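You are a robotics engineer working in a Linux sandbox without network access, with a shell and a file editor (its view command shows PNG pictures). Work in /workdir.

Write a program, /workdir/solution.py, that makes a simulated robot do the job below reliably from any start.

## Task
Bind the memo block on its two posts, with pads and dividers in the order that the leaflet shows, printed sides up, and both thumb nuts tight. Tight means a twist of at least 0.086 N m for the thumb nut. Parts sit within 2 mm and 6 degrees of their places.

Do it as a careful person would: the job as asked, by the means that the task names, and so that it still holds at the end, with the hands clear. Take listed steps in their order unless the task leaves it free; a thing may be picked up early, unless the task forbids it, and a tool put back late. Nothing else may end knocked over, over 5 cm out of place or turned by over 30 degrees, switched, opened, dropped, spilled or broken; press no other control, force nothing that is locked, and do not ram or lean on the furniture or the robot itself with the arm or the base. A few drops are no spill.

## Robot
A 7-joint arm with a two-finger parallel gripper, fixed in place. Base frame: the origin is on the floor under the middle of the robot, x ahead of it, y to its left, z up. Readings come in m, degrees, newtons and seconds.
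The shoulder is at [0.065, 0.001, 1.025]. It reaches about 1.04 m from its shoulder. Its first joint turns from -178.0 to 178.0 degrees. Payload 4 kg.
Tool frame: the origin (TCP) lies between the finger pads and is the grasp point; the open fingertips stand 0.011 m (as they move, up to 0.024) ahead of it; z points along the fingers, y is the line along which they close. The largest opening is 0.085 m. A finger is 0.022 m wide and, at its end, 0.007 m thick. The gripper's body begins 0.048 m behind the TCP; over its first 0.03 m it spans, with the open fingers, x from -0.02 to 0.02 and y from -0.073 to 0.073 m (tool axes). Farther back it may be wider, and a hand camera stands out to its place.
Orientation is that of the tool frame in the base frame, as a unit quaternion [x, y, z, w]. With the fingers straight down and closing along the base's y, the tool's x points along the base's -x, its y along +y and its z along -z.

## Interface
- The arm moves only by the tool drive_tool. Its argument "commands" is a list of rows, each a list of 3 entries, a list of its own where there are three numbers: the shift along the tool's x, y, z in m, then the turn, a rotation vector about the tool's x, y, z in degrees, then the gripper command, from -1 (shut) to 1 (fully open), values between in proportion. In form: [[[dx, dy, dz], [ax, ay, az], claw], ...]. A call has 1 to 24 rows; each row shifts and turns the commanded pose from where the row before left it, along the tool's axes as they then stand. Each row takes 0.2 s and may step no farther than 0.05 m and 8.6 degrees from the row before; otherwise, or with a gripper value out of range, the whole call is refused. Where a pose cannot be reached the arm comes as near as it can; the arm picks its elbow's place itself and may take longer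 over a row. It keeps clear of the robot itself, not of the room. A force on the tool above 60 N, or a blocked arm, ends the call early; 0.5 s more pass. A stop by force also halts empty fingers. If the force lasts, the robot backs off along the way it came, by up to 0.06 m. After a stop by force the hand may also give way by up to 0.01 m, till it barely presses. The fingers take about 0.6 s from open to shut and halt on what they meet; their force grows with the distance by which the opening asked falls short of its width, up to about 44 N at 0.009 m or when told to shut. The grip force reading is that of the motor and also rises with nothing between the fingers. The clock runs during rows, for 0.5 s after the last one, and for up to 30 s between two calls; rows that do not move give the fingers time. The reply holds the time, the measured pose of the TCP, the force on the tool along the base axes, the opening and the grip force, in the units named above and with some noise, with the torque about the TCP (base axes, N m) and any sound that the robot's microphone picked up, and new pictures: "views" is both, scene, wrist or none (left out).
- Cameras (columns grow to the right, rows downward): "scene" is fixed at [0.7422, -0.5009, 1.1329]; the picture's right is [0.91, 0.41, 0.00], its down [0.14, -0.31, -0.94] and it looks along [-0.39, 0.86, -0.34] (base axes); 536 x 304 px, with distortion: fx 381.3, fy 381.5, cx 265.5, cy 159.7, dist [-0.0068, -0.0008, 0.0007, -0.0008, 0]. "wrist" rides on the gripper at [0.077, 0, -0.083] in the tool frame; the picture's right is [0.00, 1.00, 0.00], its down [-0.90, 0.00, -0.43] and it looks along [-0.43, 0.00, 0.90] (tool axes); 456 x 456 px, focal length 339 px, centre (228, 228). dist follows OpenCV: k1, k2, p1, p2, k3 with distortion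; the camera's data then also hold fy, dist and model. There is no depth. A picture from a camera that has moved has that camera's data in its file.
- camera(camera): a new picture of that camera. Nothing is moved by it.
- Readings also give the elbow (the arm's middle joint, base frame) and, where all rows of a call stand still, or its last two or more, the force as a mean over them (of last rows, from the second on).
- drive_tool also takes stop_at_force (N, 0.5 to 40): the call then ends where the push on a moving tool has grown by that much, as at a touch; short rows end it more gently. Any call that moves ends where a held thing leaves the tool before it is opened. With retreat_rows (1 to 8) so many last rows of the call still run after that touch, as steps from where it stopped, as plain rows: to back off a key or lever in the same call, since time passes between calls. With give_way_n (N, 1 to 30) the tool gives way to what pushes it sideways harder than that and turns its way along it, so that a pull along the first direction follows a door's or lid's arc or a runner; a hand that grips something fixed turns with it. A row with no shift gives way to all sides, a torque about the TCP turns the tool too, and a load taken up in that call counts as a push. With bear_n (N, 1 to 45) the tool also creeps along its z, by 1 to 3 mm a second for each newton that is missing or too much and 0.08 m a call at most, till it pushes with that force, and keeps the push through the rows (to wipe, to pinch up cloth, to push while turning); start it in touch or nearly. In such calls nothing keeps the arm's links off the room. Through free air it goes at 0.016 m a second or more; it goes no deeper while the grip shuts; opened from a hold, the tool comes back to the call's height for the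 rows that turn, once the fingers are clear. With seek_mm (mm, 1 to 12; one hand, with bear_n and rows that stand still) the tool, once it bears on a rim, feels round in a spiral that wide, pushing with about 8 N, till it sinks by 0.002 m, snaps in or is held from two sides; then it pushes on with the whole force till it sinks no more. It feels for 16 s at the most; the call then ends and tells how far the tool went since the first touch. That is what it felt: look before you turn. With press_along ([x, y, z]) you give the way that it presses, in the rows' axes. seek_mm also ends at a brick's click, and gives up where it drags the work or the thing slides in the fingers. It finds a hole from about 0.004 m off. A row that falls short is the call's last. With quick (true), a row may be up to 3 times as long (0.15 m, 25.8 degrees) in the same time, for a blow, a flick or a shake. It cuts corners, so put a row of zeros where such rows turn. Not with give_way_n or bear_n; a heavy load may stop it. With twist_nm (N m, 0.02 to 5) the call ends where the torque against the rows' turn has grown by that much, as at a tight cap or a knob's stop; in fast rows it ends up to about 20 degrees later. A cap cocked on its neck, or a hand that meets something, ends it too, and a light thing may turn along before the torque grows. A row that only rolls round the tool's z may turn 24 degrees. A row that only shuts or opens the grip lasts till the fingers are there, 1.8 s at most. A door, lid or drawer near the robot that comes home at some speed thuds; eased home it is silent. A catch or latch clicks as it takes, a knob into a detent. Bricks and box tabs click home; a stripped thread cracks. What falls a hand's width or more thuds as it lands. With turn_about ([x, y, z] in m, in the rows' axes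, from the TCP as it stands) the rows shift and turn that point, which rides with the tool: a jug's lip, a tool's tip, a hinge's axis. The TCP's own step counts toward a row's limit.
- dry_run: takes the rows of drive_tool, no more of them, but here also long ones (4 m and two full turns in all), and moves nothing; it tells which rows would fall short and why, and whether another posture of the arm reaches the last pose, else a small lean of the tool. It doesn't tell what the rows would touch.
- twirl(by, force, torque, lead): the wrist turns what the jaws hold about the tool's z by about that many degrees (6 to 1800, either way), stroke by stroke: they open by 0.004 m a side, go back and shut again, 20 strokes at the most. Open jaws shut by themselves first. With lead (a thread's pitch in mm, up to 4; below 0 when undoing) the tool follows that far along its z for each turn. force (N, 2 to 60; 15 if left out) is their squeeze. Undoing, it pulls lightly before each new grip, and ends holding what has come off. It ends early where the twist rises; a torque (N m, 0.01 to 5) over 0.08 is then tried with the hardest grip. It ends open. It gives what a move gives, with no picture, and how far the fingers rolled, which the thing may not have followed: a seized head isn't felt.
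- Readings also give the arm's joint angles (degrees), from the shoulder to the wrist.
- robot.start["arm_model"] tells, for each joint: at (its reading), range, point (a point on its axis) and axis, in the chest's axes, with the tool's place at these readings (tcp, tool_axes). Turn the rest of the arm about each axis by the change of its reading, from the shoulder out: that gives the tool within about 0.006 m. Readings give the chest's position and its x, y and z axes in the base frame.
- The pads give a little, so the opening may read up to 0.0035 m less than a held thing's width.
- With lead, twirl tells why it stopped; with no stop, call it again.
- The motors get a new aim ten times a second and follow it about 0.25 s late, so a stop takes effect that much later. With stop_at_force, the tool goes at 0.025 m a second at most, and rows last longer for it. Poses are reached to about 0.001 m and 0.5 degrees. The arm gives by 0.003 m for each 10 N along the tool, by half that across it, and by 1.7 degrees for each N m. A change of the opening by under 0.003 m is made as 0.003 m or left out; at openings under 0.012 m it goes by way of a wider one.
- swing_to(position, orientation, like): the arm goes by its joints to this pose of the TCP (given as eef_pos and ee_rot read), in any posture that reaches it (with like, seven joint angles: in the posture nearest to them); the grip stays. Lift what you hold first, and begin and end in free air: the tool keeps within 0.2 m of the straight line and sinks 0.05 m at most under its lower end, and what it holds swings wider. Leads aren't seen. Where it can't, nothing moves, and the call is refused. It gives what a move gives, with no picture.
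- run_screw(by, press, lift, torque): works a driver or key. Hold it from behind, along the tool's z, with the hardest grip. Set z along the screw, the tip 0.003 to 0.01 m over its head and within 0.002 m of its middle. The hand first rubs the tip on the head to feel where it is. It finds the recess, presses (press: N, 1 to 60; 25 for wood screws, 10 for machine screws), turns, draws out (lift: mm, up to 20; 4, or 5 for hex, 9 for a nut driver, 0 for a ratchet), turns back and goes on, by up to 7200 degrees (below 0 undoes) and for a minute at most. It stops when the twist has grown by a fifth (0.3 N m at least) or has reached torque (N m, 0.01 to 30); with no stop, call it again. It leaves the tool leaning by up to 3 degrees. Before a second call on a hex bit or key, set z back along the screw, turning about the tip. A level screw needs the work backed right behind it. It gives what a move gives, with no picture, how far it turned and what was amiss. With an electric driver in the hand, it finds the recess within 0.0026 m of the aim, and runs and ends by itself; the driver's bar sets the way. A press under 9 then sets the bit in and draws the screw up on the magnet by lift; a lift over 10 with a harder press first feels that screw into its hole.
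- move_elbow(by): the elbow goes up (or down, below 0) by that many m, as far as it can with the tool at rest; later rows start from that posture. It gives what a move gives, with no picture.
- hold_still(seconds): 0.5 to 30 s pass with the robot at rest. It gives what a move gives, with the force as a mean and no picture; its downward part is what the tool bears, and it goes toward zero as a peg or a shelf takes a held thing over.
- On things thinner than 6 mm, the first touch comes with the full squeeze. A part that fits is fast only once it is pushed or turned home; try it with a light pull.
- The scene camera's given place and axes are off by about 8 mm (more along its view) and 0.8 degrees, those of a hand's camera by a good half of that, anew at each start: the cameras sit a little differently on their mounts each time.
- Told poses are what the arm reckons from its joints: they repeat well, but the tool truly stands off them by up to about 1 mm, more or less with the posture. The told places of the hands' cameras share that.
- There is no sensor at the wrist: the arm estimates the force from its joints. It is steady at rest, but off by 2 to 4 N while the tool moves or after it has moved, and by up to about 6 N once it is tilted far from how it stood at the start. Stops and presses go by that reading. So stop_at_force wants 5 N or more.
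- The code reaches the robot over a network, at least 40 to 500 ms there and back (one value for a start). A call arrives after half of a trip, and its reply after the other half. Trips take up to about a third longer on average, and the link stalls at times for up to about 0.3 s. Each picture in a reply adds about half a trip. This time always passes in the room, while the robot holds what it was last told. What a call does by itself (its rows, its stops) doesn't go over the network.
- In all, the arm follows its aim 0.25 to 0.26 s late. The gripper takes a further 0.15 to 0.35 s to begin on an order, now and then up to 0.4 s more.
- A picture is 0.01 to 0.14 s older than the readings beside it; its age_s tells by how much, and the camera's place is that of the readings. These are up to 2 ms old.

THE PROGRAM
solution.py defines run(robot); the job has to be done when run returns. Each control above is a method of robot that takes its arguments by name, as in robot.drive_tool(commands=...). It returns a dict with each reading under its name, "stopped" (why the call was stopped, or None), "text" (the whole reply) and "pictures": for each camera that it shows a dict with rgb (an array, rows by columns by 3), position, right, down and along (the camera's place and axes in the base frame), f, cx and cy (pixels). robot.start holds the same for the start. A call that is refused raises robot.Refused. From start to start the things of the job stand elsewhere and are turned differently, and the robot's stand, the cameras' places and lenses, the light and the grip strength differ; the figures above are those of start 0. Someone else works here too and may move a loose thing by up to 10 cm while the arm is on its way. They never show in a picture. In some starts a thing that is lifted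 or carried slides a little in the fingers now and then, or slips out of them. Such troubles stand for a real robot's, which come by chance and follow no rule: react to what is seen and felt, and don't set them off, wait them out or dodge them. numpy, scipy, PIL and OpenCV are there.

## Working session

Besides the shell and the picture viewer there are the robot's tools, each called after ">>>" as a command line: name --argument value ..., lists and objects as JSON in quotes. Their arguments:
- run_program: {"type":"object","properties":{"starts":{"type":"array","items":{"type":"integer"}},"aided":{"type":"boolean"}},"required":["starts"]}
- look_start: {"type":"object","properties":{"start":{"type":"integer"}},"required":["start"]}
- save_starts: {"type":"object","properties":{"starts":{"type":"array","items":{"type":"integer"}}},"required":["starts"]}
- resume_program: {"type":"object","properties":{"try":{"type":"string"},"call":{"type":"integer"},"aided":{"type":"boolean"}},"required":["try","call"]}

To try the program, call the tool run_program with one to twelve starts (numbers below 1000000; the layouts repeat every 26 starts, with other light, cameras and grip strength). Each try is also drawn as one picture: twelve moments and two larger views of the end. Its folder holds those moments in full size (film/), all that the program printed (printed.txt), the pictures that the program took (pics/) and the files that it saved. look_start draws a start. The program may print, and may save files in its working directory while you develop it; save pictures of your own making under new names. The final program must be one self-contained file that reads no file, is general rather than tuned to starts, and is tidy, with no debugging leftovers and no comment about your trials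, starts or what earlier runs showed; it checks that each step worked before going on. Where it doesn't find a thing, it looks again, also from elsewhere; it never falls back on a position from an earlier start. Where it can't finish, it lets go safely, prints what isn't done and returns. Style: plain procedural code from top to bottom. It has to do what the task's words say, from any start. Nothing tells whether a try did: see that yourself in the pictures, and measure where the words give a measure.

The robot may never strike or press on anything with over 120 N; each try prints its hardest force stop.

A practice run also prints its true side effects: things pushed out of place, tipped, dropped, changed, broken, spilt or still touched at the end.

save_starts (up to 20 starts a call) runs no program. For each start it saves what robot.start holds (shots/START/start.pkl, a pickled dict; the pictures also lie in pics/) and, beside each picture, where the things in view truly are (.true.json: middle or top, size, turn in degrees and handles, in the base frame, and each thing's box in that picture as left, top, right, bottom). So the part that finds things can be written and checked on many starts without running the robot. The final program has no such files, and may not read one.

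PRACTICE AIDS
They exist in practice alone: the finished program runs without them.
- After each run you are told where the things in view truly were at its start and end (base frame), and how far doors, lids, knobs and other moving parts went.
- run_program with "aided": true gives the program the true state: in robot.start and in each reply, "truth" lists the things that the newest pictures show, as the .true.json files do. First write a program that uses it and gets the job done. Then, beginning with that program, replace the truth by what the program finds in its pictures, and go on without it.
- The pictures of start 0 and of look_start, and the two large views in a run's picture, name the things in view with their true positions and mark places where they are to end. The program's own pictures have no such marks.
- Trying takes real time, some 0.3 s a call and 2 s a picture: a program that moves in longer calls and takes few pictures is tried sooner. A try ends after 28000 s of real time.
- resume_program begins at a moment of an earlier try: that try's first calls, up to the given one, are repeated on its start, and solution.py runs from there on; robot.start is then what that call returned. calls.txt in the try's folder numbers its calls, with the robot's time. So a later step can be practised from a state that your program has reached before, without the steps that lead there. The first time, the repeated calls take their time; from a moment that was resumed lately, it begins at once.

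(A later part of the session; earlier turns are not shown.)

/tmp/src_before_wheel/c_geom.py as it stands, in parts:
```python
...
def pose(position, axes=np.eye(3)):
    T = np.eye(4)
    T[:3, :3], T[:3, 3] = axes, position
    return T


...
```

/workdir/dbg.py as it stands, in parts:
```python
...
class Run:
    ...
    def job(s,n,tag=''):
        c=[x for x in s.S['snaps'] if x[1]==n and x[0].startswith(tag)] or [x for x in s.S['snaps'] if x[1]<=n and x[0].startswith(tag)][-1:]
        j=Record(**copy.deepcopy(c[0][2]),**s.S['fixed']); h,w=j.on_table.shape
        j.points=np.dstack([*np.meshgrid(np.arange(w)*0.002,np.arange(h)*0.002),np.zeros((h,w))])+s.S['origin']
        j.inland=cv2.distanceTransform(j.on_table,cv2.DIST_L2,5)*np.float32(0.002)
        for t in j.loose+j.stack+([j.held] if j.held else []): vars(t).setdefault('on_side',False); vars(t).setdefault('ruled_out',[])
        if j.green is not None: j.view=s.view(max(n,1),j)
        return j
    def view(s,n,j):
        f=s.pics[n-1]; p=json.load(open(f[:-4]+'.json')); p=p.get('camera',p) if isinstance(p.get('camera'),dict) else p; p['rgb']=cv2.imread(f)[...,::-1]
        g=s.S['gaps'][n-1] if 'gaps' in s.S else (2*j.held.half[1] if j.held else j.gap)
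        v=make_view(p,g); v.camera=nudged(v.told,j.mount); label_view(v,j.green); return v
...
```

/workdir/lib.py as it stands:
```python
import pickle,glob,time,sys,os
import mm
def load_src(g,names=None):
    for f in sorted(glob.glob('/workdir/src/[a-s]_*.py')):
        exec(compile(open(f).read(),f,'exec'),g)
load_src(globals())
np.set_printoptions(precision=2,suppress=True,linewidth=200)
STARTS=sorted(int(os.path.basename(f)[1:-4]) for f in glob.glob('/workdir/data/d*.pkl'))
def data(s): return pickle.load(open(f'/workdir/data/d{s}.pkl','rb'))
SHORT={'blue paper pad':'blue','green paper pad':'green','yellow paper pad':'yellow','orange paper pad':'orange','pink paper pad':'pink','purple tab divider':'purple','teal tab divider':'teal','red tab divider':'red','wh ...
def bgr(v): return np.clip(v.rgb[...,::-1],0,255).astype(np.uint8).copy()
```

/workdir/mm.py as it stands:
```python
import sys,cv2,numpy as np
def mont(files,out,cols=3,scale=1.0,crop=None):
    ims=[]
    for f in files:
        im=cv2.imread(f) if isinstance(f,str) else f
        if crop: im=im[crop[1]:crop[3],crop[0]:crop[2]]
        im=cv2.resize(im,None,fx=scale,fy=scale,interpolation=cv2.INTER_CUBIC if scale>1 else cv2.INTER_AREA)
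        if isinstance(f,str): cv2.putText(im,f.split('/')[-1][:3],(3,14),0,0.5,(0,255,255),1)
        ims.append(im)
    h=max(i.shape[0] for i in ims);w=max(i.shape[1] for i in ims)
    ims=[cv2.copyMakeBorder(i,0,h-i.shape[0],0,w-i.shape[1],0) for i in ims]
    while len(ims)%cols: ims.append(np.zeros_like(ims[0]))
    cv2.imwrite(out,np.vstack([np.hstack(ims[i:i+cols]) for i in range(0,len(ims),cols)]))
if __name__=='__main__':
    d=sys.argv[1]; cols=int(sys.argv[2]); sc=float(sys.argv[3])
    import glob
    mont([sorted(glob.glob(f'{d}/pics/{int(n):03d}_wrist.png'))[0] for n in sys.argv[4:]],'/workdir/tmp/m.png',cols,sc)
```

>>> run_program --starts '[149,150,155,157,158,159,160,161]'

```text
start 149: the program ran to its end; ended at 1419 s after 742 calls; force stops 0; side effects: none; picture: runs/048_start149/film.png
truly, at the start (base frame, m): memo block base middle [0.411, 0.363, 0.773], turned -75.0 degrees; blue paper pad middle [0.286, 0.508, 0.754], turned -88.0 degrees; purple tab divider middle [0.568, 0.243, 0.754], turned -46.0 degrees; green paper pad middle [0.068, 0.449, 0.753], turned 111.0 degrees; teal tab divider middle [0.246, 0.573, 0.754], turned -49.0 degrees; yellow paper pad middle [0.477, 0.046, 0.753], turned 53.0 degrees; red tab divider middle [0.106, 0.452, 0.758], turned -49.0 degrees; orange paper pad middle [0.207, 0.667, 0.754], turned -105.0 degrees; white tab divider middle [0.672, 0.135, 0.754], turned -46.0 degrees; pink paper pad middle [0.22, 0.33, 0.742], turned 111.0 degrees; floral memo cover middle [0.68, 0.058, 0.754], turned -35.0 degrees; brass binding strip middle [0.542, 0.01, 0.754], turned -46.0 degrees; thumb nut middle [0.734, 0.264, 0.746], turned 128.0 degrees; thumb nut middle [0.382,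 0.07, 0.746], turned 37.0 degrees; pad board middle [0.13, 0.572, 0.746], turned -49.0 degrees
truly, at the end (base frame, m): memo block base middle [0.412, 0.363, 0.773], turned -75.0 degrees; blue paper pad middle [0.414, 0.364, 0.768], turned -75.0 degrees; purple tab divider middle [0.41, 0.363, 0.771], turned -75.0 degrees; green paper pad middle [0.414, 0.363, 0.774], turned -75.0 degrees; teal tab divider middle [0.41, 0.362, 0.777], turned -75.0 degrees; yellow paper pad middle [0.414, 0.364, 0.78], turned -75.0 degrees; red tab divider middle [0.41, 0.362, 0.783], turned -75.0 degrees; orange paper pad middle [0.414, 0.364, 0.786], turned -75.0 degrees; white tab divider middle [0.41, 0.363, 0.789], turned -75.0 degrees; pink paper pad middle [0.414, 0.364, 0.792], turned -75.0 degrees; floral memo cover middle [0.414, 0.364, 0.796], turned -76.0 degrees; brass binding strip middle [0.431, 0.369, 0.798], turned 105.0 degrees; thumb nut middle [0.422, 0.403, 0.806], turned 135.0 degrees; thumb nut middle [0.44, 0.333, 0.806], turned 37.0 degrees; memo block leaflet middle [0.572, 0.503, 0.873], turned -44.0 degrees
stack 11 nuts 2 views 125 cpu 88

start 150: the program ran to its end; ended at 1435 s after 746 calls; force stops 0; side effects: none; picture: runs/048_start150/film.png
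truly, at the start (base frame, m): memo block base middle [0.542, 0.441, 0.773], turned 72.0 degrees; blue paper pad middle [0.424, 0.552, 0.756], turned 110.0 degrees; purple tab divider middle [0.734, 0.278, 0.754], turned -48.0 degrees; green paper pad middle [0.246, 0.514, 0.757], turned 170.0 degrees; teal tab divider middle [0.417, 0.613, 0.754], turned -44.0 degrees; yellow paper pad middle [0.657, 0.05, 0.753], turned -68.0 degrees; red tab divider middle [0.289, 0.481, 0.754], turned -44.0 degrees; orange paper pad middle [0.4, 0.699, 0.753], turned 47.0 degrees; white tab divider middle [0.834, 0.166, 0.754], turned -48.0 degrees; pink paper pad middle [0.355, 0.414, 0.752], turned 154.0 degrees; floral memo cover middle [0.873, 0.127, 0.756], turned 33.0 degrees; brass binding strip middle [0.7, 0.046, 0.754], turned -48.0 degrees; thumb nut middle [0.573, 0.29, 0.746], turned -7.0 degrees; thumb nut middle [0.443, 0.252, 0.746], turned 164.0 degrees
truly, at the end (base frame, m): memo block base middle [0.54, 0.442, 0.773], turned 71.0 degrees; blue paper pad middle [0.538, 0.443, 0.768], turned 71.0 degrees; purple tab divider middle [0.542, 0.441, 0.771], turned 71.0 degrees; green paper pad middle [0.538, 0.442, 0.774], turned 71.0 degrees; teal tab divider middle [0.541, 0.441, 0.777], turned 70.0 degrees; yellow paper pad middle [0.537, 0.442, 0.78], turned 71.0 degrees; red tab divider middle [0.541, 0.441, 0.783], turned 71.0 degrees; orange paper pad middle [0.538, 0.443, 0.786], turned 71.0 degrees; white tab divider middle [0.542, 0.44, 0.789], turned 71.0 degrees; pink paper pad middle [0.538, 0.442, 0.792], turned 71.0 degrees; floral memo cover middle [0.538, 0.442, 0.796], turned 71.0 degrees; brass binding strip middle [0.521, 0.448, 0.798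], turned 71.0 degrees; thumb nut middle [0.534, 0.482, 0.806], turned -31.0 degrees; thumb nut middle [0.51, 0.414, 0.806], turned 139.0 degrees
stack 11 nuts 2 views 126 cpu 85

start 155: the program ran to its end; ended at 1459 s after 681 calls; force stops 0; side effects: none; picture: runs/048_start155/film.png
truly, at the start (base frame, m): memo block base middle [0.472, 0.457, 0.773], turned -19.0 degrees; blue paper pad middle [0.378, 0.306, 0.742], turned 139.0 degrees; purple tab divider middle [0.637, 0.304, 0.754], turned -46.0 degrees; green paper pad middle [0.339, 0.565, 0.757], turned 109.0 degrees; teal tab divider middle [0.35, 0.584, 0.754], turned -46.0 degrees; yellow paper pad middle [0.588, 0.288, 0.754], turned 72.0 degrees; red tab divider middle [0.218, 0.455, 0.754], turned -46.0 degrees; orange paper pad middle [0.26, 0.743, 0.751], turned 159.0 degrees; white tab divider middle [0.742, 0.197, 0.754], turned -46.0 degrees; pink paper pad middle [0.132, 0.681, 0.752], turned -32.0 degrees; floral memo cover middle [0.681, 0.269, 0.756], turned -72.0 degrees; brass binding strip middle [0.614, 0.071, 0.754], turned -46.0 degrees; thumb nut middle [0.528, 0.104, 0.752], turned -161.0 degrees; thumb nut middle [0.877, 0.259, 0.746], turned 40.0 degrees; cover board middle [0.627, 0.189, 0.746], turned -46.0 degrees
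truly, at the end (base frame, m): memo block base middle [0.471, 0.459, 0.773], turned -18.0 degrees; blue paper pad middle [0.471, 0.461, 0.768], turned -18.0 degrees; purple tab divider middle [0.47, 0.457, 0.771], turned -18.0 degrees; green paper pad middle [0.471, 0.461, 0.774], turned -19.0 degrees; teal tab divider middle [0.471, 0.457, 0.777], turned -18.0 degrees; yellow paper pad middle [0.471, 0.461, 0.78], turned -18.0 degrees; red tab divider middle [0.47, 0.457, 0.783], turned -18.0 degrees; orange paper pad middle [0.472, 0.461, 0.786], turned -18.0 degrees; white tab divider middle [0.47, 0.457, 0.789], turned -18.0 degrees; pink paper pad middle [0.472, 0.46, 0.792], turned -18.0 degrees; floral memo cover middle [0.471, 0.461, 0.796], turned -18.0 degrees; brass binding strip middle [0.477, 0.477, 0.798], turned -19.0 degrees; thumb nut middle [0.511, 0.466, 0.806], turned 171.0 degrees; thumb nut middle [0.443, 0.488, 0.806], turned 9.0 degrees
stack 11 nuts 2 views 117 cpu 79

start 157: the program ran to its end; ended at 1064 s after 602 calls; force stops 0; side effects: none; picture: runs/048_start157/film.png
truly, at the start (base frame, m): memo block base middle [0.453, 0.47, 0.773], turned 84.0 degrees; blue paper pad middle [0.334, 0.578, 0.755], turned -45.0 degrees; purple tab divider middle [0.695, 0.31, 0.754], turned -42.0 degrees; green paper pad middle [0.087, 0.645, 0.75], turned -57.0 degrees; teal tab divider middle [0.397, 0.64, 0.754], turned -45.0 degrees; yellow paper pad middle [0.566, 0.366, 0.742], turned -75.0 degrees; red tab divider middle [0.267, 0.51, 0.754], turned -45.0 degrees; orange paper pad middle [0.33, 0.779, 0.75], turned -11.0 degrees; white tab divider middle [0.807, 0.21, 0.754], turned -42.0 degrees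; pink paper pad middle [0.221, 0.554, 0.757], turned 99.0 degrees; floral memo cover middle [0.792, 0.055, 0.749], turned 142.0 degrees; brass binding strip middle [0.688, 0.076, 0.754], turned -42.0 degrees; thumb nut middle [0.592, 0.094, 0.748], turned 3.0 degrees; thumb nut middle [0.466, 0.301, 0.746], turned 152.0 degrees; cover board middle [0.693, 0.194, 0.746], turned -42.0 degrees; memo block leaflet middle [0.695, 0.581, 0.873], turned -48.0 degrees
truly, at the end (base frame, m): memo block base middle [0.453, 0.47, 0.773], turned 84.0 degrees; blue paper pad middle [0.451, 0.47, 0.768], turned 84.0 degrees; purple tab divider middle [0.455, 0.47, 0.771], turned 85.0 degrees; green paper pad middle [0.451, 0.471, 0.774], turned 84.0 degrees; teal tab divider middle [0.455, 0.47, 0.777], turned 84.0 degrees; yellow paper pad middle [0.451, 0.47, 0.78], turned 84.0 degrees; red tab divider middle [0.455, 0.47, 0.783], turned 84.0 degrees; orange paper pad middle [0.451, 0.47, 0.786], turned 84.0 degrees; white tab divider middle [0.455, 0.469, 0.789], turned 85.0 degrees; pink paper pad middle [0.45, 0.471, 0.792], turned 84.0 degrees; floral memo cover middle [0.792, 0.055, 0.749], turned 142.0 degrees; brass binding strip middle [0.688, 0.076, 0.754], turned -42.0 degrees; thumb nut middle [0.592, 0.094, 0.748], turned 3.0 degrees; thumb nut middle [0.466, 0.301, 0.746], turned 152.0 degrees
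Not done: cover, strip, nut, nut
stack 9 nuts 0 views 149 cpu 139

start 158: the program ran to its end; ended at 1374 s after 749 calls; force stops 0; side effects: none; picture: runs/048_start158/film.png
truly, at the start (base frame, m): memo block base middle [0.403, 0.354, 0.773], turned 68.0 degrees; blue paper pad middle [0.289, 0.397, 0.745], turned -129.0 degrees; purple tab divider middle [0.64, 0.255, 0.754], turned -45.0 degrees; green paper pad middle [0.151, 0.465, 0.757], turned -91.0 degrees; teal tab divider middle [0.326, 0.569, 0.754], turned -45.0 degrees; yellow paper pad middle [0.706, -0.013, 0.751], turned 169.0 degrees; red tab divider middle [0.196, 0.439, 0.754], turned -45.0 degrees; orange paper pad middle [0.27, 0.685, 0.751], turned -141.0 degrees; white tab divider middle [0.746, 0.149, 0.754], turned -45.0 degrees; pink paper pad middle [0.051, 0.612, 0.752], turned 98.0 degrees; floral memo cover middle [0.815, 0.131, 0.754], turned -153.0 degrees; brass binding strip middle [0.618, 0.022, 0.754], turned -45.0 degrees; thumb nut middle [0.403, 0.154, 0.746], turned 1.0 degrees; thumb nut middle [0.441, 0.232, 0.746], turned 124.0 degrees; pad board middle [0.211, 0.56, 0.746], turned -45.0 degrees
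truly, at the end (base frame, m): memo block base middle [0.402, 0.354, 0.773], turned 69.0 degrees; blue paper pad middle [0.401, 0.355, 0.768], turned 69.0 degrees; purple tab divider middle [0.405, 0.353, 0.771], turned 69.0 degrees; green paper pad middle [0.401, 0.355, 0.774], turned 69.0 degrees; teal tab divider middle [0.404, 0.353, 0.777], turned 68.0 degrees; yellow paper pad middle [0.4, 0.355, 0.78], turned 69.0 degrees; red tab divider middle [0.404, 0.353, 0.783], turned 69.0 degrees; orange paper pad middle [0.4, 0.356, 0.786], turned 68.0 degrees; white tab divider middle [0.405, 0.354, 0.789], turned 69.0 degrees; pink paper pad middle [0.401, 0.356, 0.792], turned 69.0 degrees; floral memo cover middle [0.401, 0.355, 0.796], turned 69.0 degrees; brass binding strip middle [0.385, 0.362, 0.798], turned 69.0 degrees; thumb nut middle [0.398, 0.395, 0.806], turned -4.0 degrees; thumb nut middle [0.372, 0.328, 0.806], turned 99.0 degrees; memo block leaflet middle [0.563, 0.569, 0.873], turned -46.0 degrees
stack 11 nuts 2 views 125 cpu 83

start 159: the program ran to its end; ended at 1279 s after 668 calls; force stops 0; side effects: none; picture: runs/048_start159/film.png
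truly, at the start (base frame, m): memo block base middle [0.359, 0.461, 0.773], turned -15.0 degrees; blue paper pad middle [0.051, 0.624, 0.753], turned 57.0 degrees; purple tab divider middle [0.564, 0.312, 0.754], turned -41.0 degrees; green paper pad middle [-0.011, 0.737, 0.746], turned 55.0 degrees; teal tab divider middle [0.253, 0.653, 0.754], turned -46.0 degrees; yellow paper pad middle [0.72, 0.248, 0.753], turned 17.0 degrees; red tab divider middle [0.122, 0.524, 0.754], turned -46.0 degrees; orange paper pad middle [0.184, 0.792, 0.75], turned -87.0 degrees; white tab divider middle [0.677, 0.214, 0.754], turned -41.0 degrees; pink paper pad middle [0.105, 0.457, 0.746], turned 132.0 degrees; floral memo cover middle [0.546, 0.093, 0.756], turned 72.0 degrees; brass binding strip middle [0.559, 0.078, 0.754], turned -41.0 degrees; thumb nut middle [0.419, 0.317, 0.746], turned -107.0 degrees; thumb nut middle [0.253, 0.392, 0.746], turned 178.0 degrees; pad board middle [0.138, 0.645, 0.746], turned -46.0 degrees; memo block leaflet middle [0.509, 0.635, 0.873], turned -45.0 degrees
truly, at the end (base frame, m): memo block base middle [0.36, 0.463, 0.773], turned -14.0 degrees; blue paper pad middle [0.36, 0.465, 0.768], turned -14.0 degrees; purple tab divider middle [0.359, 0.461, 0.771], turned -14.0 degrees; green paper pad middle [0.36, 0.465, 0.774], turned -14.0 degrees; teal tab divider middle [0.36, 0.461, 0.777], turned -14.0 degrees; yellow paper pad middle [0.36, 0.464, 0.78], turned -14.0 degrees; red tab divider middle [0.359, 0.461, 0.783], turned -14.0 degrees; orange paper pad middle [0.36, 0.465, 0.786], turned -14.0 degrees; white tab divider middle [0.359, 0.461, 0.789], turned -14.0 degrees; pink paper pad middle [0.36, 0.464, 0.792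], turned -14.0 degrees; floral memo cover middle [0.361, 0.465, 0.796], turned -14.0 degrees; brass binding strip middle [0.364, 0.48, 0.798], turned -14.0 degrees; thumb nut middle [0.329, 0.49, 0.806], turned -134.0 degrees; thumb nut middle [0.399, 0.472, 0.806], turned 135.0 degrees
stack 11 nuts 2 views 103 cpu 67

start 160: the program ran to its end; ended at 1393 s after 686 calls; force stops 0; side effects: none; picture: runs/048_start160/film.png
truly, at the start (base frame, m): memo block base middle [0.383, 0.407, 0.773], turned 120.0 degrees; blue paper pad middle [0.135, 0.458, 0.757], turned 71.0 degrees; purple tab divider middle [0.61, 0.267, 0.754], turned -46.0 degrees; green paper pad middle [0.26, 0.551, 0.756], turned -82.0 degrees; teal tab divider middle [0.292, 0.595, 0.754], turned -46.0 degrees; yellow paper pad middle [0.582, 0.044, 0.757], turned -168.0 degrees; red tab divider middle [0.16, 0.467, 0.754], turned -46.0 degrees; orange paper pad middle [0.238, 0.766, 0.746], turned 68.0 degrees; white tab divider middle [0.714, 0.16, 0.754], turned -41.0 degrees; pink paper pad middle [0.048, 0.699, 0.75], turned -56.0 degrees; floral memo cover middle [0.755, 0.208, 0.75], turned 158.0 degrees; brass binding strip middle [0.583, 0.035, 0.754], turned -47.0 degrees; thumb nut middle [0.353, 0.276, 0.746], turned 153.0 degrees; thumb nut middle [0.466, 0.32, 0.746], turned 5.0 degrees; pad board middle [0.177, 0.588, 0.746], turned -46.0 degrees
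truly, at the end (base frame, m): memo block base middle [0.383, 0.406, 0.773], turned 120.0 degrees; blue paper pad middle [0.381, 0.405, 0.768], turned 121.0 degrees; purple tab divider middle [0.385, 0.407, 0.771], turned 120.0 degrees; green paper pad middle [0.381, 0.405, 0.774], turned 120.0 degrees; teal tab divider middle [0.384, 0.407, 0.777], turned 120.0 degrees; yellow paper pad middle [0.381, 0.405, 0.78], turned 120.0 degrees; red tab divider middle [0.384, 0.407, 0.783], turned 120.0 degrees; orange paper pad middle [0.381, 0.405, 0.786], turned 121.0 degrees; white tab divider middle [0.385, 0.406, 0.789], turned 120.0 degrees; pink paper pad middle [0.381, 0.405, 0.792], turned 120.0 degrees; floral memo cover middle [0.382, 0.404, 0.796], turned 120.0 degrees; brass binding strip middle [0.367, 0.396, 0.798], turned 120.0 degrees; thumb nut middle [0.385, 0.365, 0.806], turned 134.0 degrees; thumb nut middle [0.348, 0.427, 0.806], turned -11.0 degrees
stack 11 nuts 2 views 101 cpu 65

start 161: the program ran to its end; ended at 1236 s after 617 calls; force stops 0; side effects: none; picture: runs/048_start161/film.png
truly, at the start (base frame, m): memo block base middle [0.375, 0.285, 0.773], turned 3.0 degrees; blue paper pad middle [0.201, 0.334, 0.751], turned -129.0 degrees; purple tab divider middle [0.574, 0.237, 0.754], turned -46.0 degrees; green paper pad middle [0.025, 0.597, 0.75], turned 15.0 degrees; teal tab divider middle [0.291, 0.534, 0.754], turned -45.0 degrees; yellow paper pad middle [0.597, -0.053, 0.751], turned -160.0 degrees; red tab divider middle [0.161, 0.404, 0.754], turned -45.0 degrees; orange paper pad middle [0.329, 0.717, 0.742], turned -86.0 degrees; white tab divider middle [0.679, 0.13, 0.754], turned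 -46.0 degrees; pink paper pad middle [0.287, 0.523, 0.757], turned 168.0 degrees; floral memo cover middle [0.538, 0.012, 0.756], turned -151.0 degrees; brass binding strip middle [0.549, 0.004, 0.754], turned -46.0 degrees; thumb nut middle [0.498, 0.334, 0.746], turned -64.0 degrees; thumb nut middle [0.495, 0.171, 0.752], turned -129.0 degrees; cover board middle [0.563, 0.122, 0.746], turned -46.0 degrees; memo block leaflet middle [0.576, 0.48, 0.873], turned -45.0 degrees
truly, at the end (base frame, m): memo block base middle [0.374, 0.285, 0.773], turned 4.0 degrees; blue paper pad middle [0.374, 0.288, 0.768], turned 4.0 degrees; purple tab divider middle [0.373, 0.284, 0.771], turned 3.0 degrees; green paper pad middle [0.374, 0.288, 0.774], turned 4.0 degrees; teal tab divider middle [0.374, 0.284, 0.777], turned 4.0 degrees; yellow paper pad middle [0.374, 0.288, 0.78], turned 3.0 degrees; red tab divider middle [0.374, 0.283, 0.783], turned 4.0 degrees; orange paper pad middle [0.374, 0.288, 0.786], turned 4.0 degrees; white tab divider middle [0.374, 0.284, 0.789], turned 4.0 degrees; pink paper pad middle [0.373, 0.288, 0.792], turned 4.0 degrees; floral memo cover middle [0.373, 0.287, 0.796], turned 4.0 degrees; brass binding strip middle [0.373, 0.304, 0.798], turned 4.0 degrees; thumb nut middle [0.337, 0.302, 0.806], turned -90.0 degrees; thumb nut middle [0.408, 0.307, 0.806], turned -144.0 degrees; memo block leaflet middle [0.576, 0.48, 0.873], turned -45.0 degrees
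stack 11 nuts 2 views 107 cpu 71
```

```bash
cd /workdir; N=25 ./show.sh 149 150 155 158 159 160 161 | cut -c1-200; grep -n "" runs/048_start157/log.txt | sed -n '/pick_up cover/,$p' | cut -c1-200 | head -70
```

```text
== runs/048_start149
  166 v24  best_grasp green -> plan(skew28/0 spin180 lean14 shift0 depth4.8 cost8.6 roll-147 INDIRECT) (67.8 447.8 755.5 y111.5 t15.6) sh0.94
  176 v25  best_grasp green -> plan(skew28/0 spin180 lean14 shift0 depth4.1 cost8.6 roll-147 INDIRECT) (67.7 448.1 756.3 y111.5 t15.0) sh0.93
  186 v25  SHORT stopped in row 2: the held thing left the tool; the commanded pose is now the measured one want (65.8 444.8 771.3 y-45.1 t21.8) at (65.8 446.2 778.3 y-44
  189 v25  unearth green
  195 v26  look_for -> True
  195 v26  unearth -> True
  198 v27  best_grasp green -> plan(skew12/8 spin0 lean14 shift28 depth2.9 cost8.6 roll53 INDIRECT) (54.7 442.3 751.4 y130.6 t17.0) sh0.96
  198 v27  slide_free green
  198 v27  plan_slide green ->  (106.8 381.6 771.4 y-139.4 t0.0)[-39.07  45.53   0.  ]True
  215 v27  slide_free -> True
  219 v28  best_grasp green -> plan(skew0/8 spin0 lean14 shift0 depth2.6 cost6.9 roll39 INDIRECT) (17.3 479.7 750.4 y131.7 t15.5) sh0.97
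  239 v30  SHORT stopped in row 8: the held thing left the tool; the commanded pose is now the measured one want (335.4 362.5 877.2 y-75.6 t14.4) at (64.0 474.7 804.0 y88
  239 v30  hover_over_posts -> None
  242 v30  thread_on -> False
  242 v30  unearth green
  245 v31  look_for -> True
  245 v31  unearth -> True
  249 v32  best_grasp green -> plan(skew12/8 spin0 lean14 shift38 depth5.5 cost7.7 roll30 INDIRECT) (45.7 452.0 753.6 y107.0 t11.2) sh0.95
  254 v33  best_grasp green -> plan(skew12/8 spin0 lean14 shift38 depth5.5 cost7.7 roll30 INDIRECT) (46.0 451.9 754.2 y107.0 t11.1) sh0.87
  268 v34  refit_held  -> 3.60m (-42.6 -7.4 3.7 y9.3 t18.2) gap55.9 F21 sh0.20 0.69
  382 v47  feel  -> 4.17m touch z775.9
  798 v99  SHORT stopped in row 14: the held thing left the tool; the commanded pose is now the measured one want (474.4 318.6 839.1 y105.5 t14.3) at (502.5 181.1 791.3 y
  798 v99  hover_over_posts -> None
  800 v99  thread_on -> False
  800 v99  unearth strip 
..40
== runs/048_start150
  284 v35  feel  -> 27.49m touch z797.5
  311 v38  hover_over_posts -> None
  320 v39  feel  -> 2.19m touch z772.3
  324 v39  thread_on -> False
  646 v78  best_grasp white -> plan(spin0 lean38 shift0 depth5.5 cost6.1 roll-75 INDIRECT) (836.2 168.6 754.9 y-48.4 t0.0) sh1.00
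  650 v79  best_grasp white -> plan(spin0 lean38 shift0 depth5.5 cost6.1 roll-75 INDIRECT) (836.2 168.7 754.9 y-48.5 t0.0) sh1.00
  669 v81  feel  -> 14.00m touch z784.5
  702 v85  refit_base  -> False (541.4 440.7 765.9 y72.2 t0.0)
  702 v85  find_base [] -> False (541.4 440.7 765.9 y72.2 t0.0)
  706 v86  find_base [] -> False (541.4 440.7 765.9 y72.2 t0.0)
  717 v87  find_base [] -> False (541.4 440.7 765.9 y72.2 t0.0)
  728 v88  look_for_base -> True
  734 v89  refit_base  -> False (541.7 441.4 765.9 y72.0 t0.0)
  734 v89  find_base [] -> False (541.7 441.4 765.9 y72.0 t0.0)
  739 v90  find_base [] -> False (541.7 441.4 765.9 y72.0 t0.0)
  748 v91  look_for_base -> True
  990 v121 ease_down (512.2 412.0 839.7 y42.3 t0.0) -> 8.54m of 12.0 miss [-0.18 -0.26] F[1.5, -1.2, 7.2]
 1189 v121 tighten -> True
 1235 v126 ease_down (533.5 481.3 839.7 y45.5 t0.0) -> 9.61m of 12.0 miss [ 0.07 -0.13] F[-3.0, -1.4, 6.6]
 1430 v126 tighten -> True 
..20
== runs/048_start155
   61 v9   feel  -> 8.60m touch z792.2
  174 v21  feel  -> 5.09m touch z775.9
  189 v24  best_grasp cover -> plan(spin180 lean38 shift12 depth1.9 cost4.8 roll103 INDIRECT) (680.4 270.3 755.7 y-71.7 t0.0) sh0.94
  233 v26  feel  -> 4.08m touch z774.5
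  546 v62  best_grasp orange -> plan(skew-20/-8 spin0 lean38 shift0 depth5.5 cost8.5 roll78 INDIRECT) (259.3 744.3 753.4 y158.6 t11.3) sh1.00
  552 v63  best_grasp orange -> plan(skew-20/-8 spin0 lean38 shift0 depth5.5 cost8.5 roll78 INDIRECT) (259.3 744.4 753.3 y158.6 t11.5) sh0.97
  567 v64  refit_held  -> 8.60m (-5.2 0.5 14.9 y-8.9 t41.1) gap53.6 F33 sh0.06 0.85
  585 v65  feel  -> 4.42m touch z775.4
  867 v96  refit_held  -> 3.82m (-5.9 -0.1 22.5 y-0.3 t15.8) gap14.0 F34 sh0.77 0.93
  908 v101 best_grasp nut -> plan(spin15 lean35 shift0 depth9.5 cost5.8 roll-9 INDIRECT) (876.5 260.9 753.3 y-4.1 t0.0) sh1.00
  912 v102 unearth nut
  916 v103 look_for -> True
  916 v103 unearth -> True
  922 v104 best_grasp nut -> plan(spin15 lean25 shift0 depth9.5 cost5.3 roll-2 INDIRECT) (847.0 218.2 753.3 y-0.9 t0.0) sh1.00
  926 v105 best_grasp nut -> plan(spin15 lean25 shift0 depth9.5 cost5.3 roll-3 INDIRECT) (847.0 218.3 753.3 y-2.0 t0.0) sh0.98
  939 v106 refit_held  -> None (-1.7 0.2 18.0 y16.6 t25.1) gap22.0 F26 sh0.89 0.90
  947 v107 refit_held  -> 2.33m (-2.8 0.0 20.0 y16.6 t25.1) gap22.0 F26 sh0.71 0.75
 1002 v112 ease_down (443.7 488.3 840.5 y51.8 t0.0) -> 8.79m of 12.0 miss [0.63 0.41] F[-2.3, -0.7, 2.3]
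 1204 v112 tighten -> True
 1255 v117 ease_down (510.7 465.4 841.0 y45.9 t0.0) -> 8.88m of 12.0 miss [-0.3  -0.13] F[1.6, 2.2, 3.0]
 1453 v117 tighten -> True 
..21
== runs/048_start158
   68 v10  best_grasp blue -> plan(spin180 lean14 shift-8 depth4.0 cost5.0 roll-7 INDIRECT) (289.7 395.8 747.0 y-129.5 t5.8) sh0.94
   73 v11  best_grasp blue -> plan(spin180 lean14 shift-8 depth4.4 cost5.0 roll-7 INDIRECT) (289.5 396.0 747.4 y-129.5 t5.6) sh0.95
   96 v13  feel  -> 5.15m touch z775.5
  218 v28  best_grasp green -> plan(spin180 lean14 shift0 depth2.9 cost5.8 roll11 INDIRECT) (151.6 463.4 757.7 y-91.6 t0.0) sh0.98
  222 v29  best_grasp green -> plan(spin180 lean14 shift0 depth3.6 cost5.2 roll11 INDIRECT) (151.5 463.5 758.4 y-91.5 t0.3) sh0.96
  238 v31  feel  -> 4.56m touch z776.1
  348 v46  best_grasp yellow -> plan(spin180 lean14 shift0 depth5.5 cost4.7 roll-11 INDIRECT) (706.5 -13.9 752.9 y168.6 t8.4) sh0.97
  352 v47  best_grasp yellow -> plan(spin180 lean14 shift0 depth5.5 cost4.7 roll-11 INDIRECT) (706.3 -13.6 752.9 y168.6 t8.2) sh0.95
  378 v49  feel  -> 2.71m touch z774.0
  384 v50  best_grasp yellow -> plan(spin180 lean14 shift0 depth2.5 cost7.1 roll134 INDIRECT) (511.3 124.2 755.7 y-44.9 t13.7) sh0.96
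  390 v51  best_grasp yellow -> plan(spin180 lean14 shift0 depth3.7 cost5.8 roll133 INDIRECT) (511.6 124.7 756.2 y-44.9 t12.2) sh0.98
  409 v53  feel  -> 4.70m touch z775.2
  415 v54  best_grasp yellow -> plan(spin180 lean14 shift0 depth2.7 cost6.9 roll134 INDIRECT) (511.4 124.4 756.0 y-45.3 t13.8) sh0.96
  420 v55  best_grasp yellow -> plan(spin180 lean14 shift0 depth3.7 cost5.9 roll133 INDIRECT) (511.8 124.8 756.5 y-45.3 t12.8) sh0.95
  441 v57  feel  -> 4.48m touch z775.7
  448 v58  best_grasp yellow -> plan(spin180 lean14 shift0 depth2.4 cost7.2 roll135 INDIRECT) (513.0 123.1 755.9 y-44.8 t14.1) sh0.97
  553 v72  best_grasp orange -> plan(spin180 lean14 shift4 depth3.9 cost5.1 roll-37 INDIRECT) (270.9 683.7 753.3 y-140.8 t10.0) sh0.97
  557 v73  best_grasp orange -> plan(spin180 lean14 shift4 depth3.9 cost5.0 roll-37 INDIRECT) (270.7 683.9 753.2 y-140.8 t10.1) sh0.96
  578 v75  feel  -> 5.78m touch z776.4
  864 v111 refit_held  -> 3.18m (-5.2 -0.0 21.6 y0.0 t14.9) gap14.1 F21 sh0.58 0.93
  930 v120 ease_down (373.4 327.3 841.1 y46.2 t0.0) -> 8.95m of 12.0 miss [ 0.16 -0.2 ] F[-0.2, -0.1, 5.2]
 1127 v120 tighten -> True
 1171 v125 ease_down (399.0 394.3 841.3 y49.3 t0.0) -> 9.12m of 12.0 miss [ 0.17 -0.26] F[-0.4, 1.9, 6.5]
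 1369 v125 tighten -> True 
..24
== runs/048_start159
  524 v60  SHORT stopped in row 3: the held thing left the tool; the commanded pose is now the measured one want (680.7 216.9 776.6 y-40.9 t14.0) at (680.1 217.0 777.6 y-
  527 v60  unearth white
  530 v61  look_for -> True
  530 v61  unearth -> True
  769 v92  refit_held  -> None (0.4 0.5 14.1 y45.2 t0.1) gap21.6 F24 sh0.84 0.84
  820 v98  ease_down (328.8 489.2 839.6 y61.2 t0.0) -> 8.65m of 12.0 miss [-0.21 -0.69] F[0.0, 2.7, 4.8]
 1020 v98  tighten -> True
 1070 v103 ease_down (398.5 470.6 841.2 y54.3 t0.0) -> 9.38m of 12.0 miss [0.16 0.05] F[-3.5, -1.5, 7.3]
 1273 v103 tighten -> True 
..9
== runs/048_start160
   70 v9   feel  -> 8.10m touch z791.5
  605 v63  feel  -> 3.26m touch z774.4
  935 v96  ease_down (386.2 367.1 840.4 y48.4 t0.0) -> 9.59m of 12.0 miss [0.3  0.08] F[-0.9, -1.1, 5.2]
 1139 v96  tighten -> True
 1189 v101 ease_down (349.5 428.6 840.2 y56.0 t0.0) -> 10.08m of 12.0 miss [ 0.66 -0.04] F[-1.7, -1.7, 6.6]
 1387 v101 tighten -> True 
..6
== runs/048_start161
   74 v10  best_grasp blue -> plan(skew-20/20 spin0 lean14 shift34 depth3.3 cost11.5 roll147 INDIRECT) (201.2 332.9 752.5 y-129.0 t18.4) sh0.96
   82 v11  best_grasp blue -> plan(skew-28/12 spin0 lean14 shift22 depth4.3 cost10.4 roll147 INDIRECT) (201.1 333.1 752.9 y-129.1 t17.4) sh0.76
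   96 v12  refit_held  -> 28.61m (-28.0 -1.1 10.5 y-178.3 t14.6) gap52.4 F34 sh0.00 0.66
  102 v13  refit_held  -> 3.98m (-28.8 -0.5 12.3 y-179.3 t11.4) gap52.0 F33 sh0.42 0.68
  266 v34  is_seated green -> [True False] flat0.43 free0.99 off0.6 shows0.98 tilt15.7 dz18.5 base (375.1 284.9 766.1 y2.5 t0.0)
  276 v34  feel  -> 3.60m  z800.4
  277 v34  press_down -> True
  320 v40  feel  -> 6.75m touch z777.9
  799 v102 ease_down (336.2 301.2 841.6 y47.5 t0.0) -> 8.13m of 12.0 miss [-0.16  0.22] F[-0.8, -3.3, 6.4]
  997 v102 tighten -> True
 1035 v107 ease_down (407.4 306.2 840.0 y41.4 t0.0) -> 8.79m of 12.0 miss [-0.67 -0.73] F[3.4, 1.5, 1.5]
 1230 v107 tighten -> True 
..12
254:  874 v119 pick_up cover True
255:  880 v120  turn_face -> None 
256:  880 v120  best_grasp cover -> plan(spin180 lean46 shift36 depth5.5 cost0.7 roll-70 direct) (22.3 681.4 755.2 y-135.1 t0.0) sh0.58
257:  885 v121  best_grasp cover -> None (22.0 674.8 738.5 y-135.1 t6.4) sh0.00
258:  885 v121  slide_free cover
259:  885 v121   plan_slide cover -> None 
260:  885 v121  slide_free -> False 
261:  885 v121 pick_up -> False gap61.9 F0
262:  885 v121 pick_up cover True
263:  890 v122  best_grasp cover -> None (19.8 673.4 739.3 y-135.3 t6.7) sh0.30
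264:  890 v122  slide_free cover
265:  890 v122   plan_slide cover -> None 
266:  890 v122  slide_free -> False 
267:  890 v122 pick_up -> False gap61.9 F0
268:  890 v122 pick_up cover True
269:  894 v123  best_grasp cover -> None (19.8 673.4 739.3 y-135.3 t6.7) sh0.00
270:  894 v123  slide_free cover
271:  894 v123   plan_slide cover -> None 
272:  894 v123  slide_free -> False 
273:  894 v123 pick_up -> False gap61.9 F0
274:  894 v123 pick_up cover True
275:  898 v124  best_grasp cover -> None (19.8 673.4 739.3 y-135.3 t6.7) sh0.00
276:  898 v124  slide_free cover
277:  898 v124   plan_slide cover -> None 
278:  898 v124  slide_free -> False 
279:  898 v124 pick_up -> False gap61.9 F0
280:  898 v124 pick_up cover True
281:  901 v125  best_grasp cover -> None (19.8 673.4 739.3 y-135.3 t6.7) sh0.00
282:  901 v125  slide_free cover
283:  901 v125   plan_slide cover -> None 
284:  901 v125  slide_free -> False 
285:  901 v125 pick_up -> False gap61.9 F0
286:  901 v125 pick_up cover True
287:  905 v126 pick_up -> False gap61.9 F0
288:  905 v126 pick_up cover True
289:  909 v127  best_grasp cover -> plan(spin180 lean14 shift48 depth3.8 cost7.7 roll140 INDIRECT) (-23.8 629.4 743.0 y45.7 t12.5) sh0.36
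290:  918 v128  best_grasp cover -> None (-22.0 631.6 734.7 y44.9 t15.2) sh0.37
291:  918 v128  slide_free cover
292:  918 v128   plan_slide cover -> None 
293:  918 v128  slide_free -> False 
294:  918 v128 pick_up -> False gap61.9 F0
295:  918 v128 pick_up cover True
296:  924 v129  best_grasp cover -> None (-22.2 631.8 734.7 y-135.2 t15.2) sh0.32
297:  924 v129  slide_free cover
298:  924 v129   plan_slide cover -> None 
299:  924 v129  slide_free -> False 
300:  924 v129 pick_up -> False gap61.9 F0
301:  924 v129 pick_up cover True
302:  928 v130  best_grasp cover -> plan(spin180 lean46 shift36 depth3.4 cost1.4 roll-77 direct) (-22.7 632.2 742.2 y-135.0 t0.0) sh0.32
303:  936 v131  best_grasp cover -> plan(spin0 lean14 shift16 depth4.4 cost5.5 roll-69 INDIRECT) (-23.6 631.9 742.9 y49.7 t31.7) sh0.34
304:  950 v131  feel  -> -0.13m  z765.9
305:  952 v131  set_down
306:  955 v131  set_down -> None 
307:  955 v131 pick_up -> False gap62.3 F0
308:  955 v131 unearth cover
309:  955 v131  look_for cover
310:  958 v132  look_for -> True 
311:  958 v132 unearth -> True 
312:  958 v132 pick_up cover True
313:  962 v133  best_grasp cover -> plan(spin0 lean46 shift-36 depth5.5 cost0.8 roll-75 direct) (-11.3 645.6 755.2 y45.0 t0.0) sh0.35
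314:  966 v134 pick_up -> False gap62.3 F0
315:  966 v134 pick_up cover True
316:  971 v135  best_grasp cover -> plan(spin0 lean46 shift-36 depth5.5 cost0.8 roll-76 direct) (-20.3 636.8 754.7 y45.3 t5.0) sh0.38
317:  976 v136  best_grasp cover -> None (-14.1 639.6 734.4 y45.1 t15.3) sh0.35
318:  976 v136  slide_free cover
319:  976 v136   plan_slide cover -> None 
320:  976 v136  slide_free -> False 
321:  976 v136 pick_up -> False gap62.3 F0
322:  976 v136 pick_up cover True
323:  981 v137  best_grasp cover -> None (-13.6 639.7 734.3 y-134.3 t23.8) sh0.42
```

```bash
cd /workdir && cat dbg.py | head -60; cat src/h_find.py | sed -n 105,200p; python3 - <<'P'
from dbg import *
import mm
r=Run('048_start157')
print([(t,n,[np.round(x.pose[:3,3]*1000) if x.pose is not None else None for x in j['loose'] if x.name=='cover']) for t,n,j in r.S['snaps'] if t.startswith('pick_up')][:30])
j=r.job(120,'')
ims=[bgr(r.view(n,j).rgb) if hasattr(r.view(n,j),'rgb') else None for n in (1,2,4,5,120,121,122,127,133)]
mm.mont(ims,'tmp/m.png',3,0.95)
P
```

```text
from lib import *
import json,copy
class Run:
    def __init__(s,d):
        s.d=sorted(glob.glob(f'/workdir/runs/*{d}'))[-1]; s.S=pickle.load(open(s.d+'/snaps.pkl','rb')); s.pics=sorted(glob.glob(s.d+'/pics/*_wrist.png'),key=lambda f:int(os.path.basename(f).split('_')[0]))
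        s.pics=[p for p in s.pics if not os.path.basename(p).startswith('000')]
    def job(s,n,tag=''):
        c=[x for x in s.S['snaps'] if x[1]==n and x[0].startswith(tag)] or [x for x in s.S['snaps'] if x[1]<=n and x[0].startswith(tag)][-1:]
        j=Record(**copy.deepcopy(c[0][2]),**s.S['fixed']); h,w=j.on_table.shape
        j.points=np.dstack([*np.meshgrid(np.arange(w)*0.002,np.arange(h)*0.002),np.zeros((h,w))])+s.S['origin']
        j.inland=cv2.distanceTransform(j.on_table,cv2.DIST_L2,5)*np.float32(0.002)
        for t in j.loose+j.stack+([j.held] if j.held else []): vars(t).setdefault('on_side',False); vars(t).setdefault('ruled_out',[])
        if j.green is not None: j.view=s.view(max(n,1),j)
        return j
    def view(s,n,j):
        f=s.pics[n-1]; p=json.load(open(f[:-4]+'.json')); p=p.get('camera',p) if isinstance(p.get('camera'),dict) else p; p['rgb']=cv2.imread(f)[...,::-1]
        g=s.S['gaps'][n-1] if 'gaps' in s.S else (2*j.held.half[1] if j.held else j.gap)
        v=make_view(p,g); v.camera=nudged(v.told,j.mount); label_view(v,j.green); return v
def get(j,name): return [t for t in j.loose+j.stack+([j.held] if j.held else []) if t.name==name][0]
def dots(im,uv,c,k=1,r=5):
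    for q in uv: cv2.circle(im,tuple(np.round(((q+.5)*k-.5)*8).astype(int).clip(-9999,99999).tolist()),r,c,-1,cv2.LINE_AA,3)
def overlay(v,things,hiders=(),k=1,matches=True):
    im=cv2.resize(bgr(v),None,fx=k,fy=k,interpolation=cv2.INTER_CUBIC); cl=clear_of(v,hiders)
    if len(hiders): im[cv2.resize(cl,None,fx=k,fy=k)<0.5]//=2
    for p,T in things:
        if T is None: continue
        dots(im,project(v,apply(T,np.vstack([p.rim,p.bores])[:,:3])),(0,255,255),k,4)
        if matches:
            m=edge_matches(p,T,v,odds_of(v,p.colours),cl,3,True); uv=project(v,apply(T,m.points)); e=m.target-np.sum(uv*m.across,1)
            q=uv+m.across*e[:,None]; dots(im,q[abs(e)<1.2],(0,255,0),k,7); dots(im,q[abs(e)>=1.2],(0,0,255),k,7)
    return im
def scene(v,j,k=1): return overlay(v,[(t,t.pose) for t in j.loose],k=k,matches=False)
def tab_share(thing, T, middle, views, hiders):
    """How much of a tab with its middle there would be of the thing's colours."""
    tab = grid((0.009, 0.002), 0.002) + [middle, -thing.half[1] - 0.005, 0]
    return mosaic(views, apply(T, tab), [lambda v: odds_of(v, thing.colours)], hiders)[0].mean()


def hole_evidence(thing, T, views, hiders=()):
    """How clearly the holes, and the tab if there is one, show where this pose has them."""
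    spots = np.array([np.vstack([hole + round_rim((0, 0), radius, 12, 1)[:, :3] for radius in (0.001, 0.006)]) for hole in thing.holes])
    level, own, seen = mosaic(views, apply(T, spots), [lambda v: np.log(v.rgb.sum(axis=2) + 20),
                                                       lambda v: odds_of(v, thing.colours + thing.shades)], hiders)
    contrast = np.abs(np.median(level[:, 12:], axis=1) - level[:, :12].mean(axis=1)).clip(0, 0.4)
    evidence = np.sum(contrast * own[:, 12:].mean(axis=1) * seen.all(axis=1))
    return evidence if thing.tab is None else evidence + 0.4 * tab_share(thing, T, thing.tab, views, hiders)


def face_share(thing, T, views, colours, hiders=(), extent=0.72):
    """The share of the thing's face in sight that has these colours."""
    shows, seen = mosaic(views, apply(T, grid(thing.half * extent, thing.half[1] / 8)), [lambda v: odds_of(v, colours)], hiders)
    return float(shows[seen].mean()) if seen.mean() > 0.1 else 0.0


def flowers_on(T, views, hiders):
    """For each third of a sheet that is in sight: whether it is speckled with colours, as the cover's printed side is."""
    layers = [lambda view, k=k: log_colours(view)[..., k].copy() for k in (0, 1)]
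    *tints, seen = mosaic(views, apply(T, grid((0.056, 0.022), MM)), layers, hiders)
    speckle = np.hypot(*(cv2.GaussianBlur(tint, (0, 0), 1) - cv2.GaussianBlur(tint, (0, 0), 3) for tint in tints))
    seen = cv2.erode(seen.astype(np.uint8), np.ones((13, 13))) > 0
    least = 0.0024 / min(np.linalg.norm(view.camera[:3, 3] - T[:3, 3]) for view in views)
    return [np.percentile(third[shown], 70) > least for third, shown in zip(np.array_split(speckle, 3, 1), np.array_split(seen, 3, 1))
            if shown.mean() > 0.4]


def is_flowered(T, views, hiders):
    flowers = flowers_on(T, views, hiders)
    return len(flowers) > 1 and all(flowers)


def lines_on(T, view):
    """How much darker than the paper a pad is where its ruled lines would be."""
    points = grid((0.052, 0.024), 0.0004)
    level, seen = mosaic([view], apply(T, points), [lambda v: np.log(v.rgb + 10).sum(axis=2)])
    dip, seen = (level[:-8] + level[8:]) / 2 - level[4:-4], seen[:-8] & seen[8:]
    profile = np.sum(dip.clip(-0.5, 0.5) * seen, axis=1) / np.maximum(seen.sum(axis=1), 1)
    return max(np.median(np.interp(way * RULED_LINES + shift, points[4:-4, 0, 1], profile))
               for way in (-1, 1) for shift in np.linspace(-0.0012, 0.0012, 13))


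def bore_contrast(T, view):
    """How much darker than all its surroundings the darkest spot about the middle of a nut's top is, as a ratio."""
    ring = round_rim((0, 0), 0.0045, 12, 1)[:, :3]
    spots = grid((0.004, 0.004), 0.0005).reshape(-1, 1, 3) + np.vstack([0.4 * ring, ring])
    level = sample(view.rgb[..., 1].copy(), project(view, apply(T, spots))) + 5
    return np.max(np.percentile(level[:, 12:], 20, axis=1) / level[:, :12].mean(axis=1))


def nut_patch(axes, sight):
    """The patch that a nut with these axes covers on the level plane through its middle, in steps of half a millimetre."""
    patch = np.zeros((81, 81), np.float32)
    for radius, ends in ((0.011, (0.005, -0.005)), (0.006, (0, -0.008))):
        solid = np.vstack([round_rim((0, 0), radius, 24, 1)[:, :3] + end * UP for end in ends]) @ axes.T
        flat = (solid - solid[:, 2:] * sight / sight[2])[:, :2]
        cv2.fillConvexPoly(patch, cv2.convexHull(np.round(flat / 0.0005 + 40).astype(np.int32)), 1)
    return patch


def side_pose(nut, middle, view, hiders):
    """If the nut near this point lies on its side like a wheel: a level pose with x along its axis. Otherwise None."""
    points, found = grid((0.03, 0.03), 0.0005) + middle, []
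    own = cv2.morphologyEx(mosaic([view], points, [lambda v: odds_of(v, nut.colours)], hiders)[0], cv2.MORPH_CLOSE, np.ones((9, 9)))
    for axes in [np.eye(3)] + [turn('z', yaw) @ turn('y', 90) for yaw in range(0, 360, 10)]:
        patch = nut_patch(axes, middle - view.camera[:3, 3])
        inside, around = (cv2.filter2D(own, -1, area, borderType=cv2.BORDER_CONSTANT) for area in (patch, cv2.dilate(patch, np.ones((17, 17)))))
        overlap = inside / (patch.sum() + around - inside)
        found.append((overlap.max(), pose(points.reshape(-1, 3)[np.argmax(overlap)], turn('z', heading(axes[:, 2])))))
    overlap, T = max(found[1:], key=lambda entry: entry[0])
    return T if overlap > max(0.6, found[0][0] + 0.08) else None


def outline_scores(view, T, outline, shifts, clear):
    """How well an outline (points and their normals) lies on edges in the view, for each shift from the pose T."""
    points, normals = outline[:, :3], outline[:, 3:]
    along = unit(project(view, apply(T, points + np.cross(UP, normals) * MM)) - project(view, apply(T, points)))
    pixels, across = project(view, apply(T, points + shifts.reshape(-1, 1, 3))), 0.7 * along[:, ::-1] * [-1, 1]
    slope = np.linalg.norm(sample(view.rgb, pixels + across) - sample(view.rgb, pixels - across), axis=2)
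    return np.mean(np.sqrt(slope) * sample(clear, pixels), axis=1).reshape(shifts.shape[:2])


def post_outline(view, tip, length):
    """The outline that the upper end of a post has in the view, in the axes of its tip."""
    away = heading(apply(inverse(tip), view.camera[:3, 3])) + 180
    spots = [(0.0017, 0, angle) for angle in range(0, 360, 45)] + [(0.0025, 0.001, away + angle) for angle in range(-80, 81, 10)]
    spots += [(0.0025, down, away + angle) for angle in (-90, 90) for down in np.linspace(0.001, length - 0.001, 10)]
    return np.array([(*(radius * toward(angle) - down * UP), *toward(angle)) for radius, down, angle in spots])
[('pick_up blue', 9, [array([221., 553., 759.])]), ('pick_up purple', 16, [array([220., 553., 758.])]), ('pick_up green', 35, [None]), ('pick_up teal', 42, [array([  6., 694., 755.])]), ('pick_up yellow', 49, [array([  6., 694., 755.])]), ('pick_up yellow', 51, [array([  6., 694., 755.])]), ('pick_up yellow', 53, [array([  6., 694., 755.])]), ('pick_up yellow', 55, [array([  6., 694., 755.])]), ('pick_up yellow', 58, [array([  6., 694., 755.])]), ('pick_up yellow', 60, [array([  6., 694., 755.])]), ('pick_up yellow', 62, [array([  6., 694., 755.])]), ('pick_up yellow', 64, [array([  6., 694., 755.])]), ('pick_up yellow', 66, [array([  6., 694., 755.])]), ('pick_up yellow', 68, [array([  6., 694., 755.])]), ('pick_up yellow', 70, [array([  6., 694., 755.])]), ('pick_up yellow', 72, [array([  6., 694., 755.])]), ('pick_up yellow', 74, [array([  6., 694., 755.])]), ('pick_up yellow', 75, [array([  6., 694., 755.])]), ('pick_up red', 82, [array([  6., 694., 755.])]), ('pick_up pink', 83, [array([  6., 694., 755.])]), ('pick_up red', 87, [array([  6., 694., 755.])]), ('pick_up orange', 94, [array([  6., 694., 755.])]), ('pick_up orange',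 98, [array([  6., 694., 755.])]), ('pick_up white', 105, [array([  6., 694., 755.])]), ('pick_up pink', 112, [array([  6., 694., 755.])]), ('pick_up cover', 119, [array([  6., 694., 755.])]), ('pick_up cover', 121, [array([ 22., 675., 739.])]), ('pick_up cover', 122, [array([ 20., 673., 739.])]), ('pick_up cover', 123, [array([ 20., 673., 739.])]), ('pick_up cover', 124, [array([ 20., 673., 739.])])]Traceback (most recent call last):
  File "<stdin>", line 6, in <module>
  File "/workdir/lib.py", line 11, in bgr
    def bgr(v): return np.clip(v.rgb[...,::-1],0,255).astype(np.uint8).copy()
                               ^^^^^
AttributeError: 'numpy.ndarray' object has no attribute 'rgb'
```

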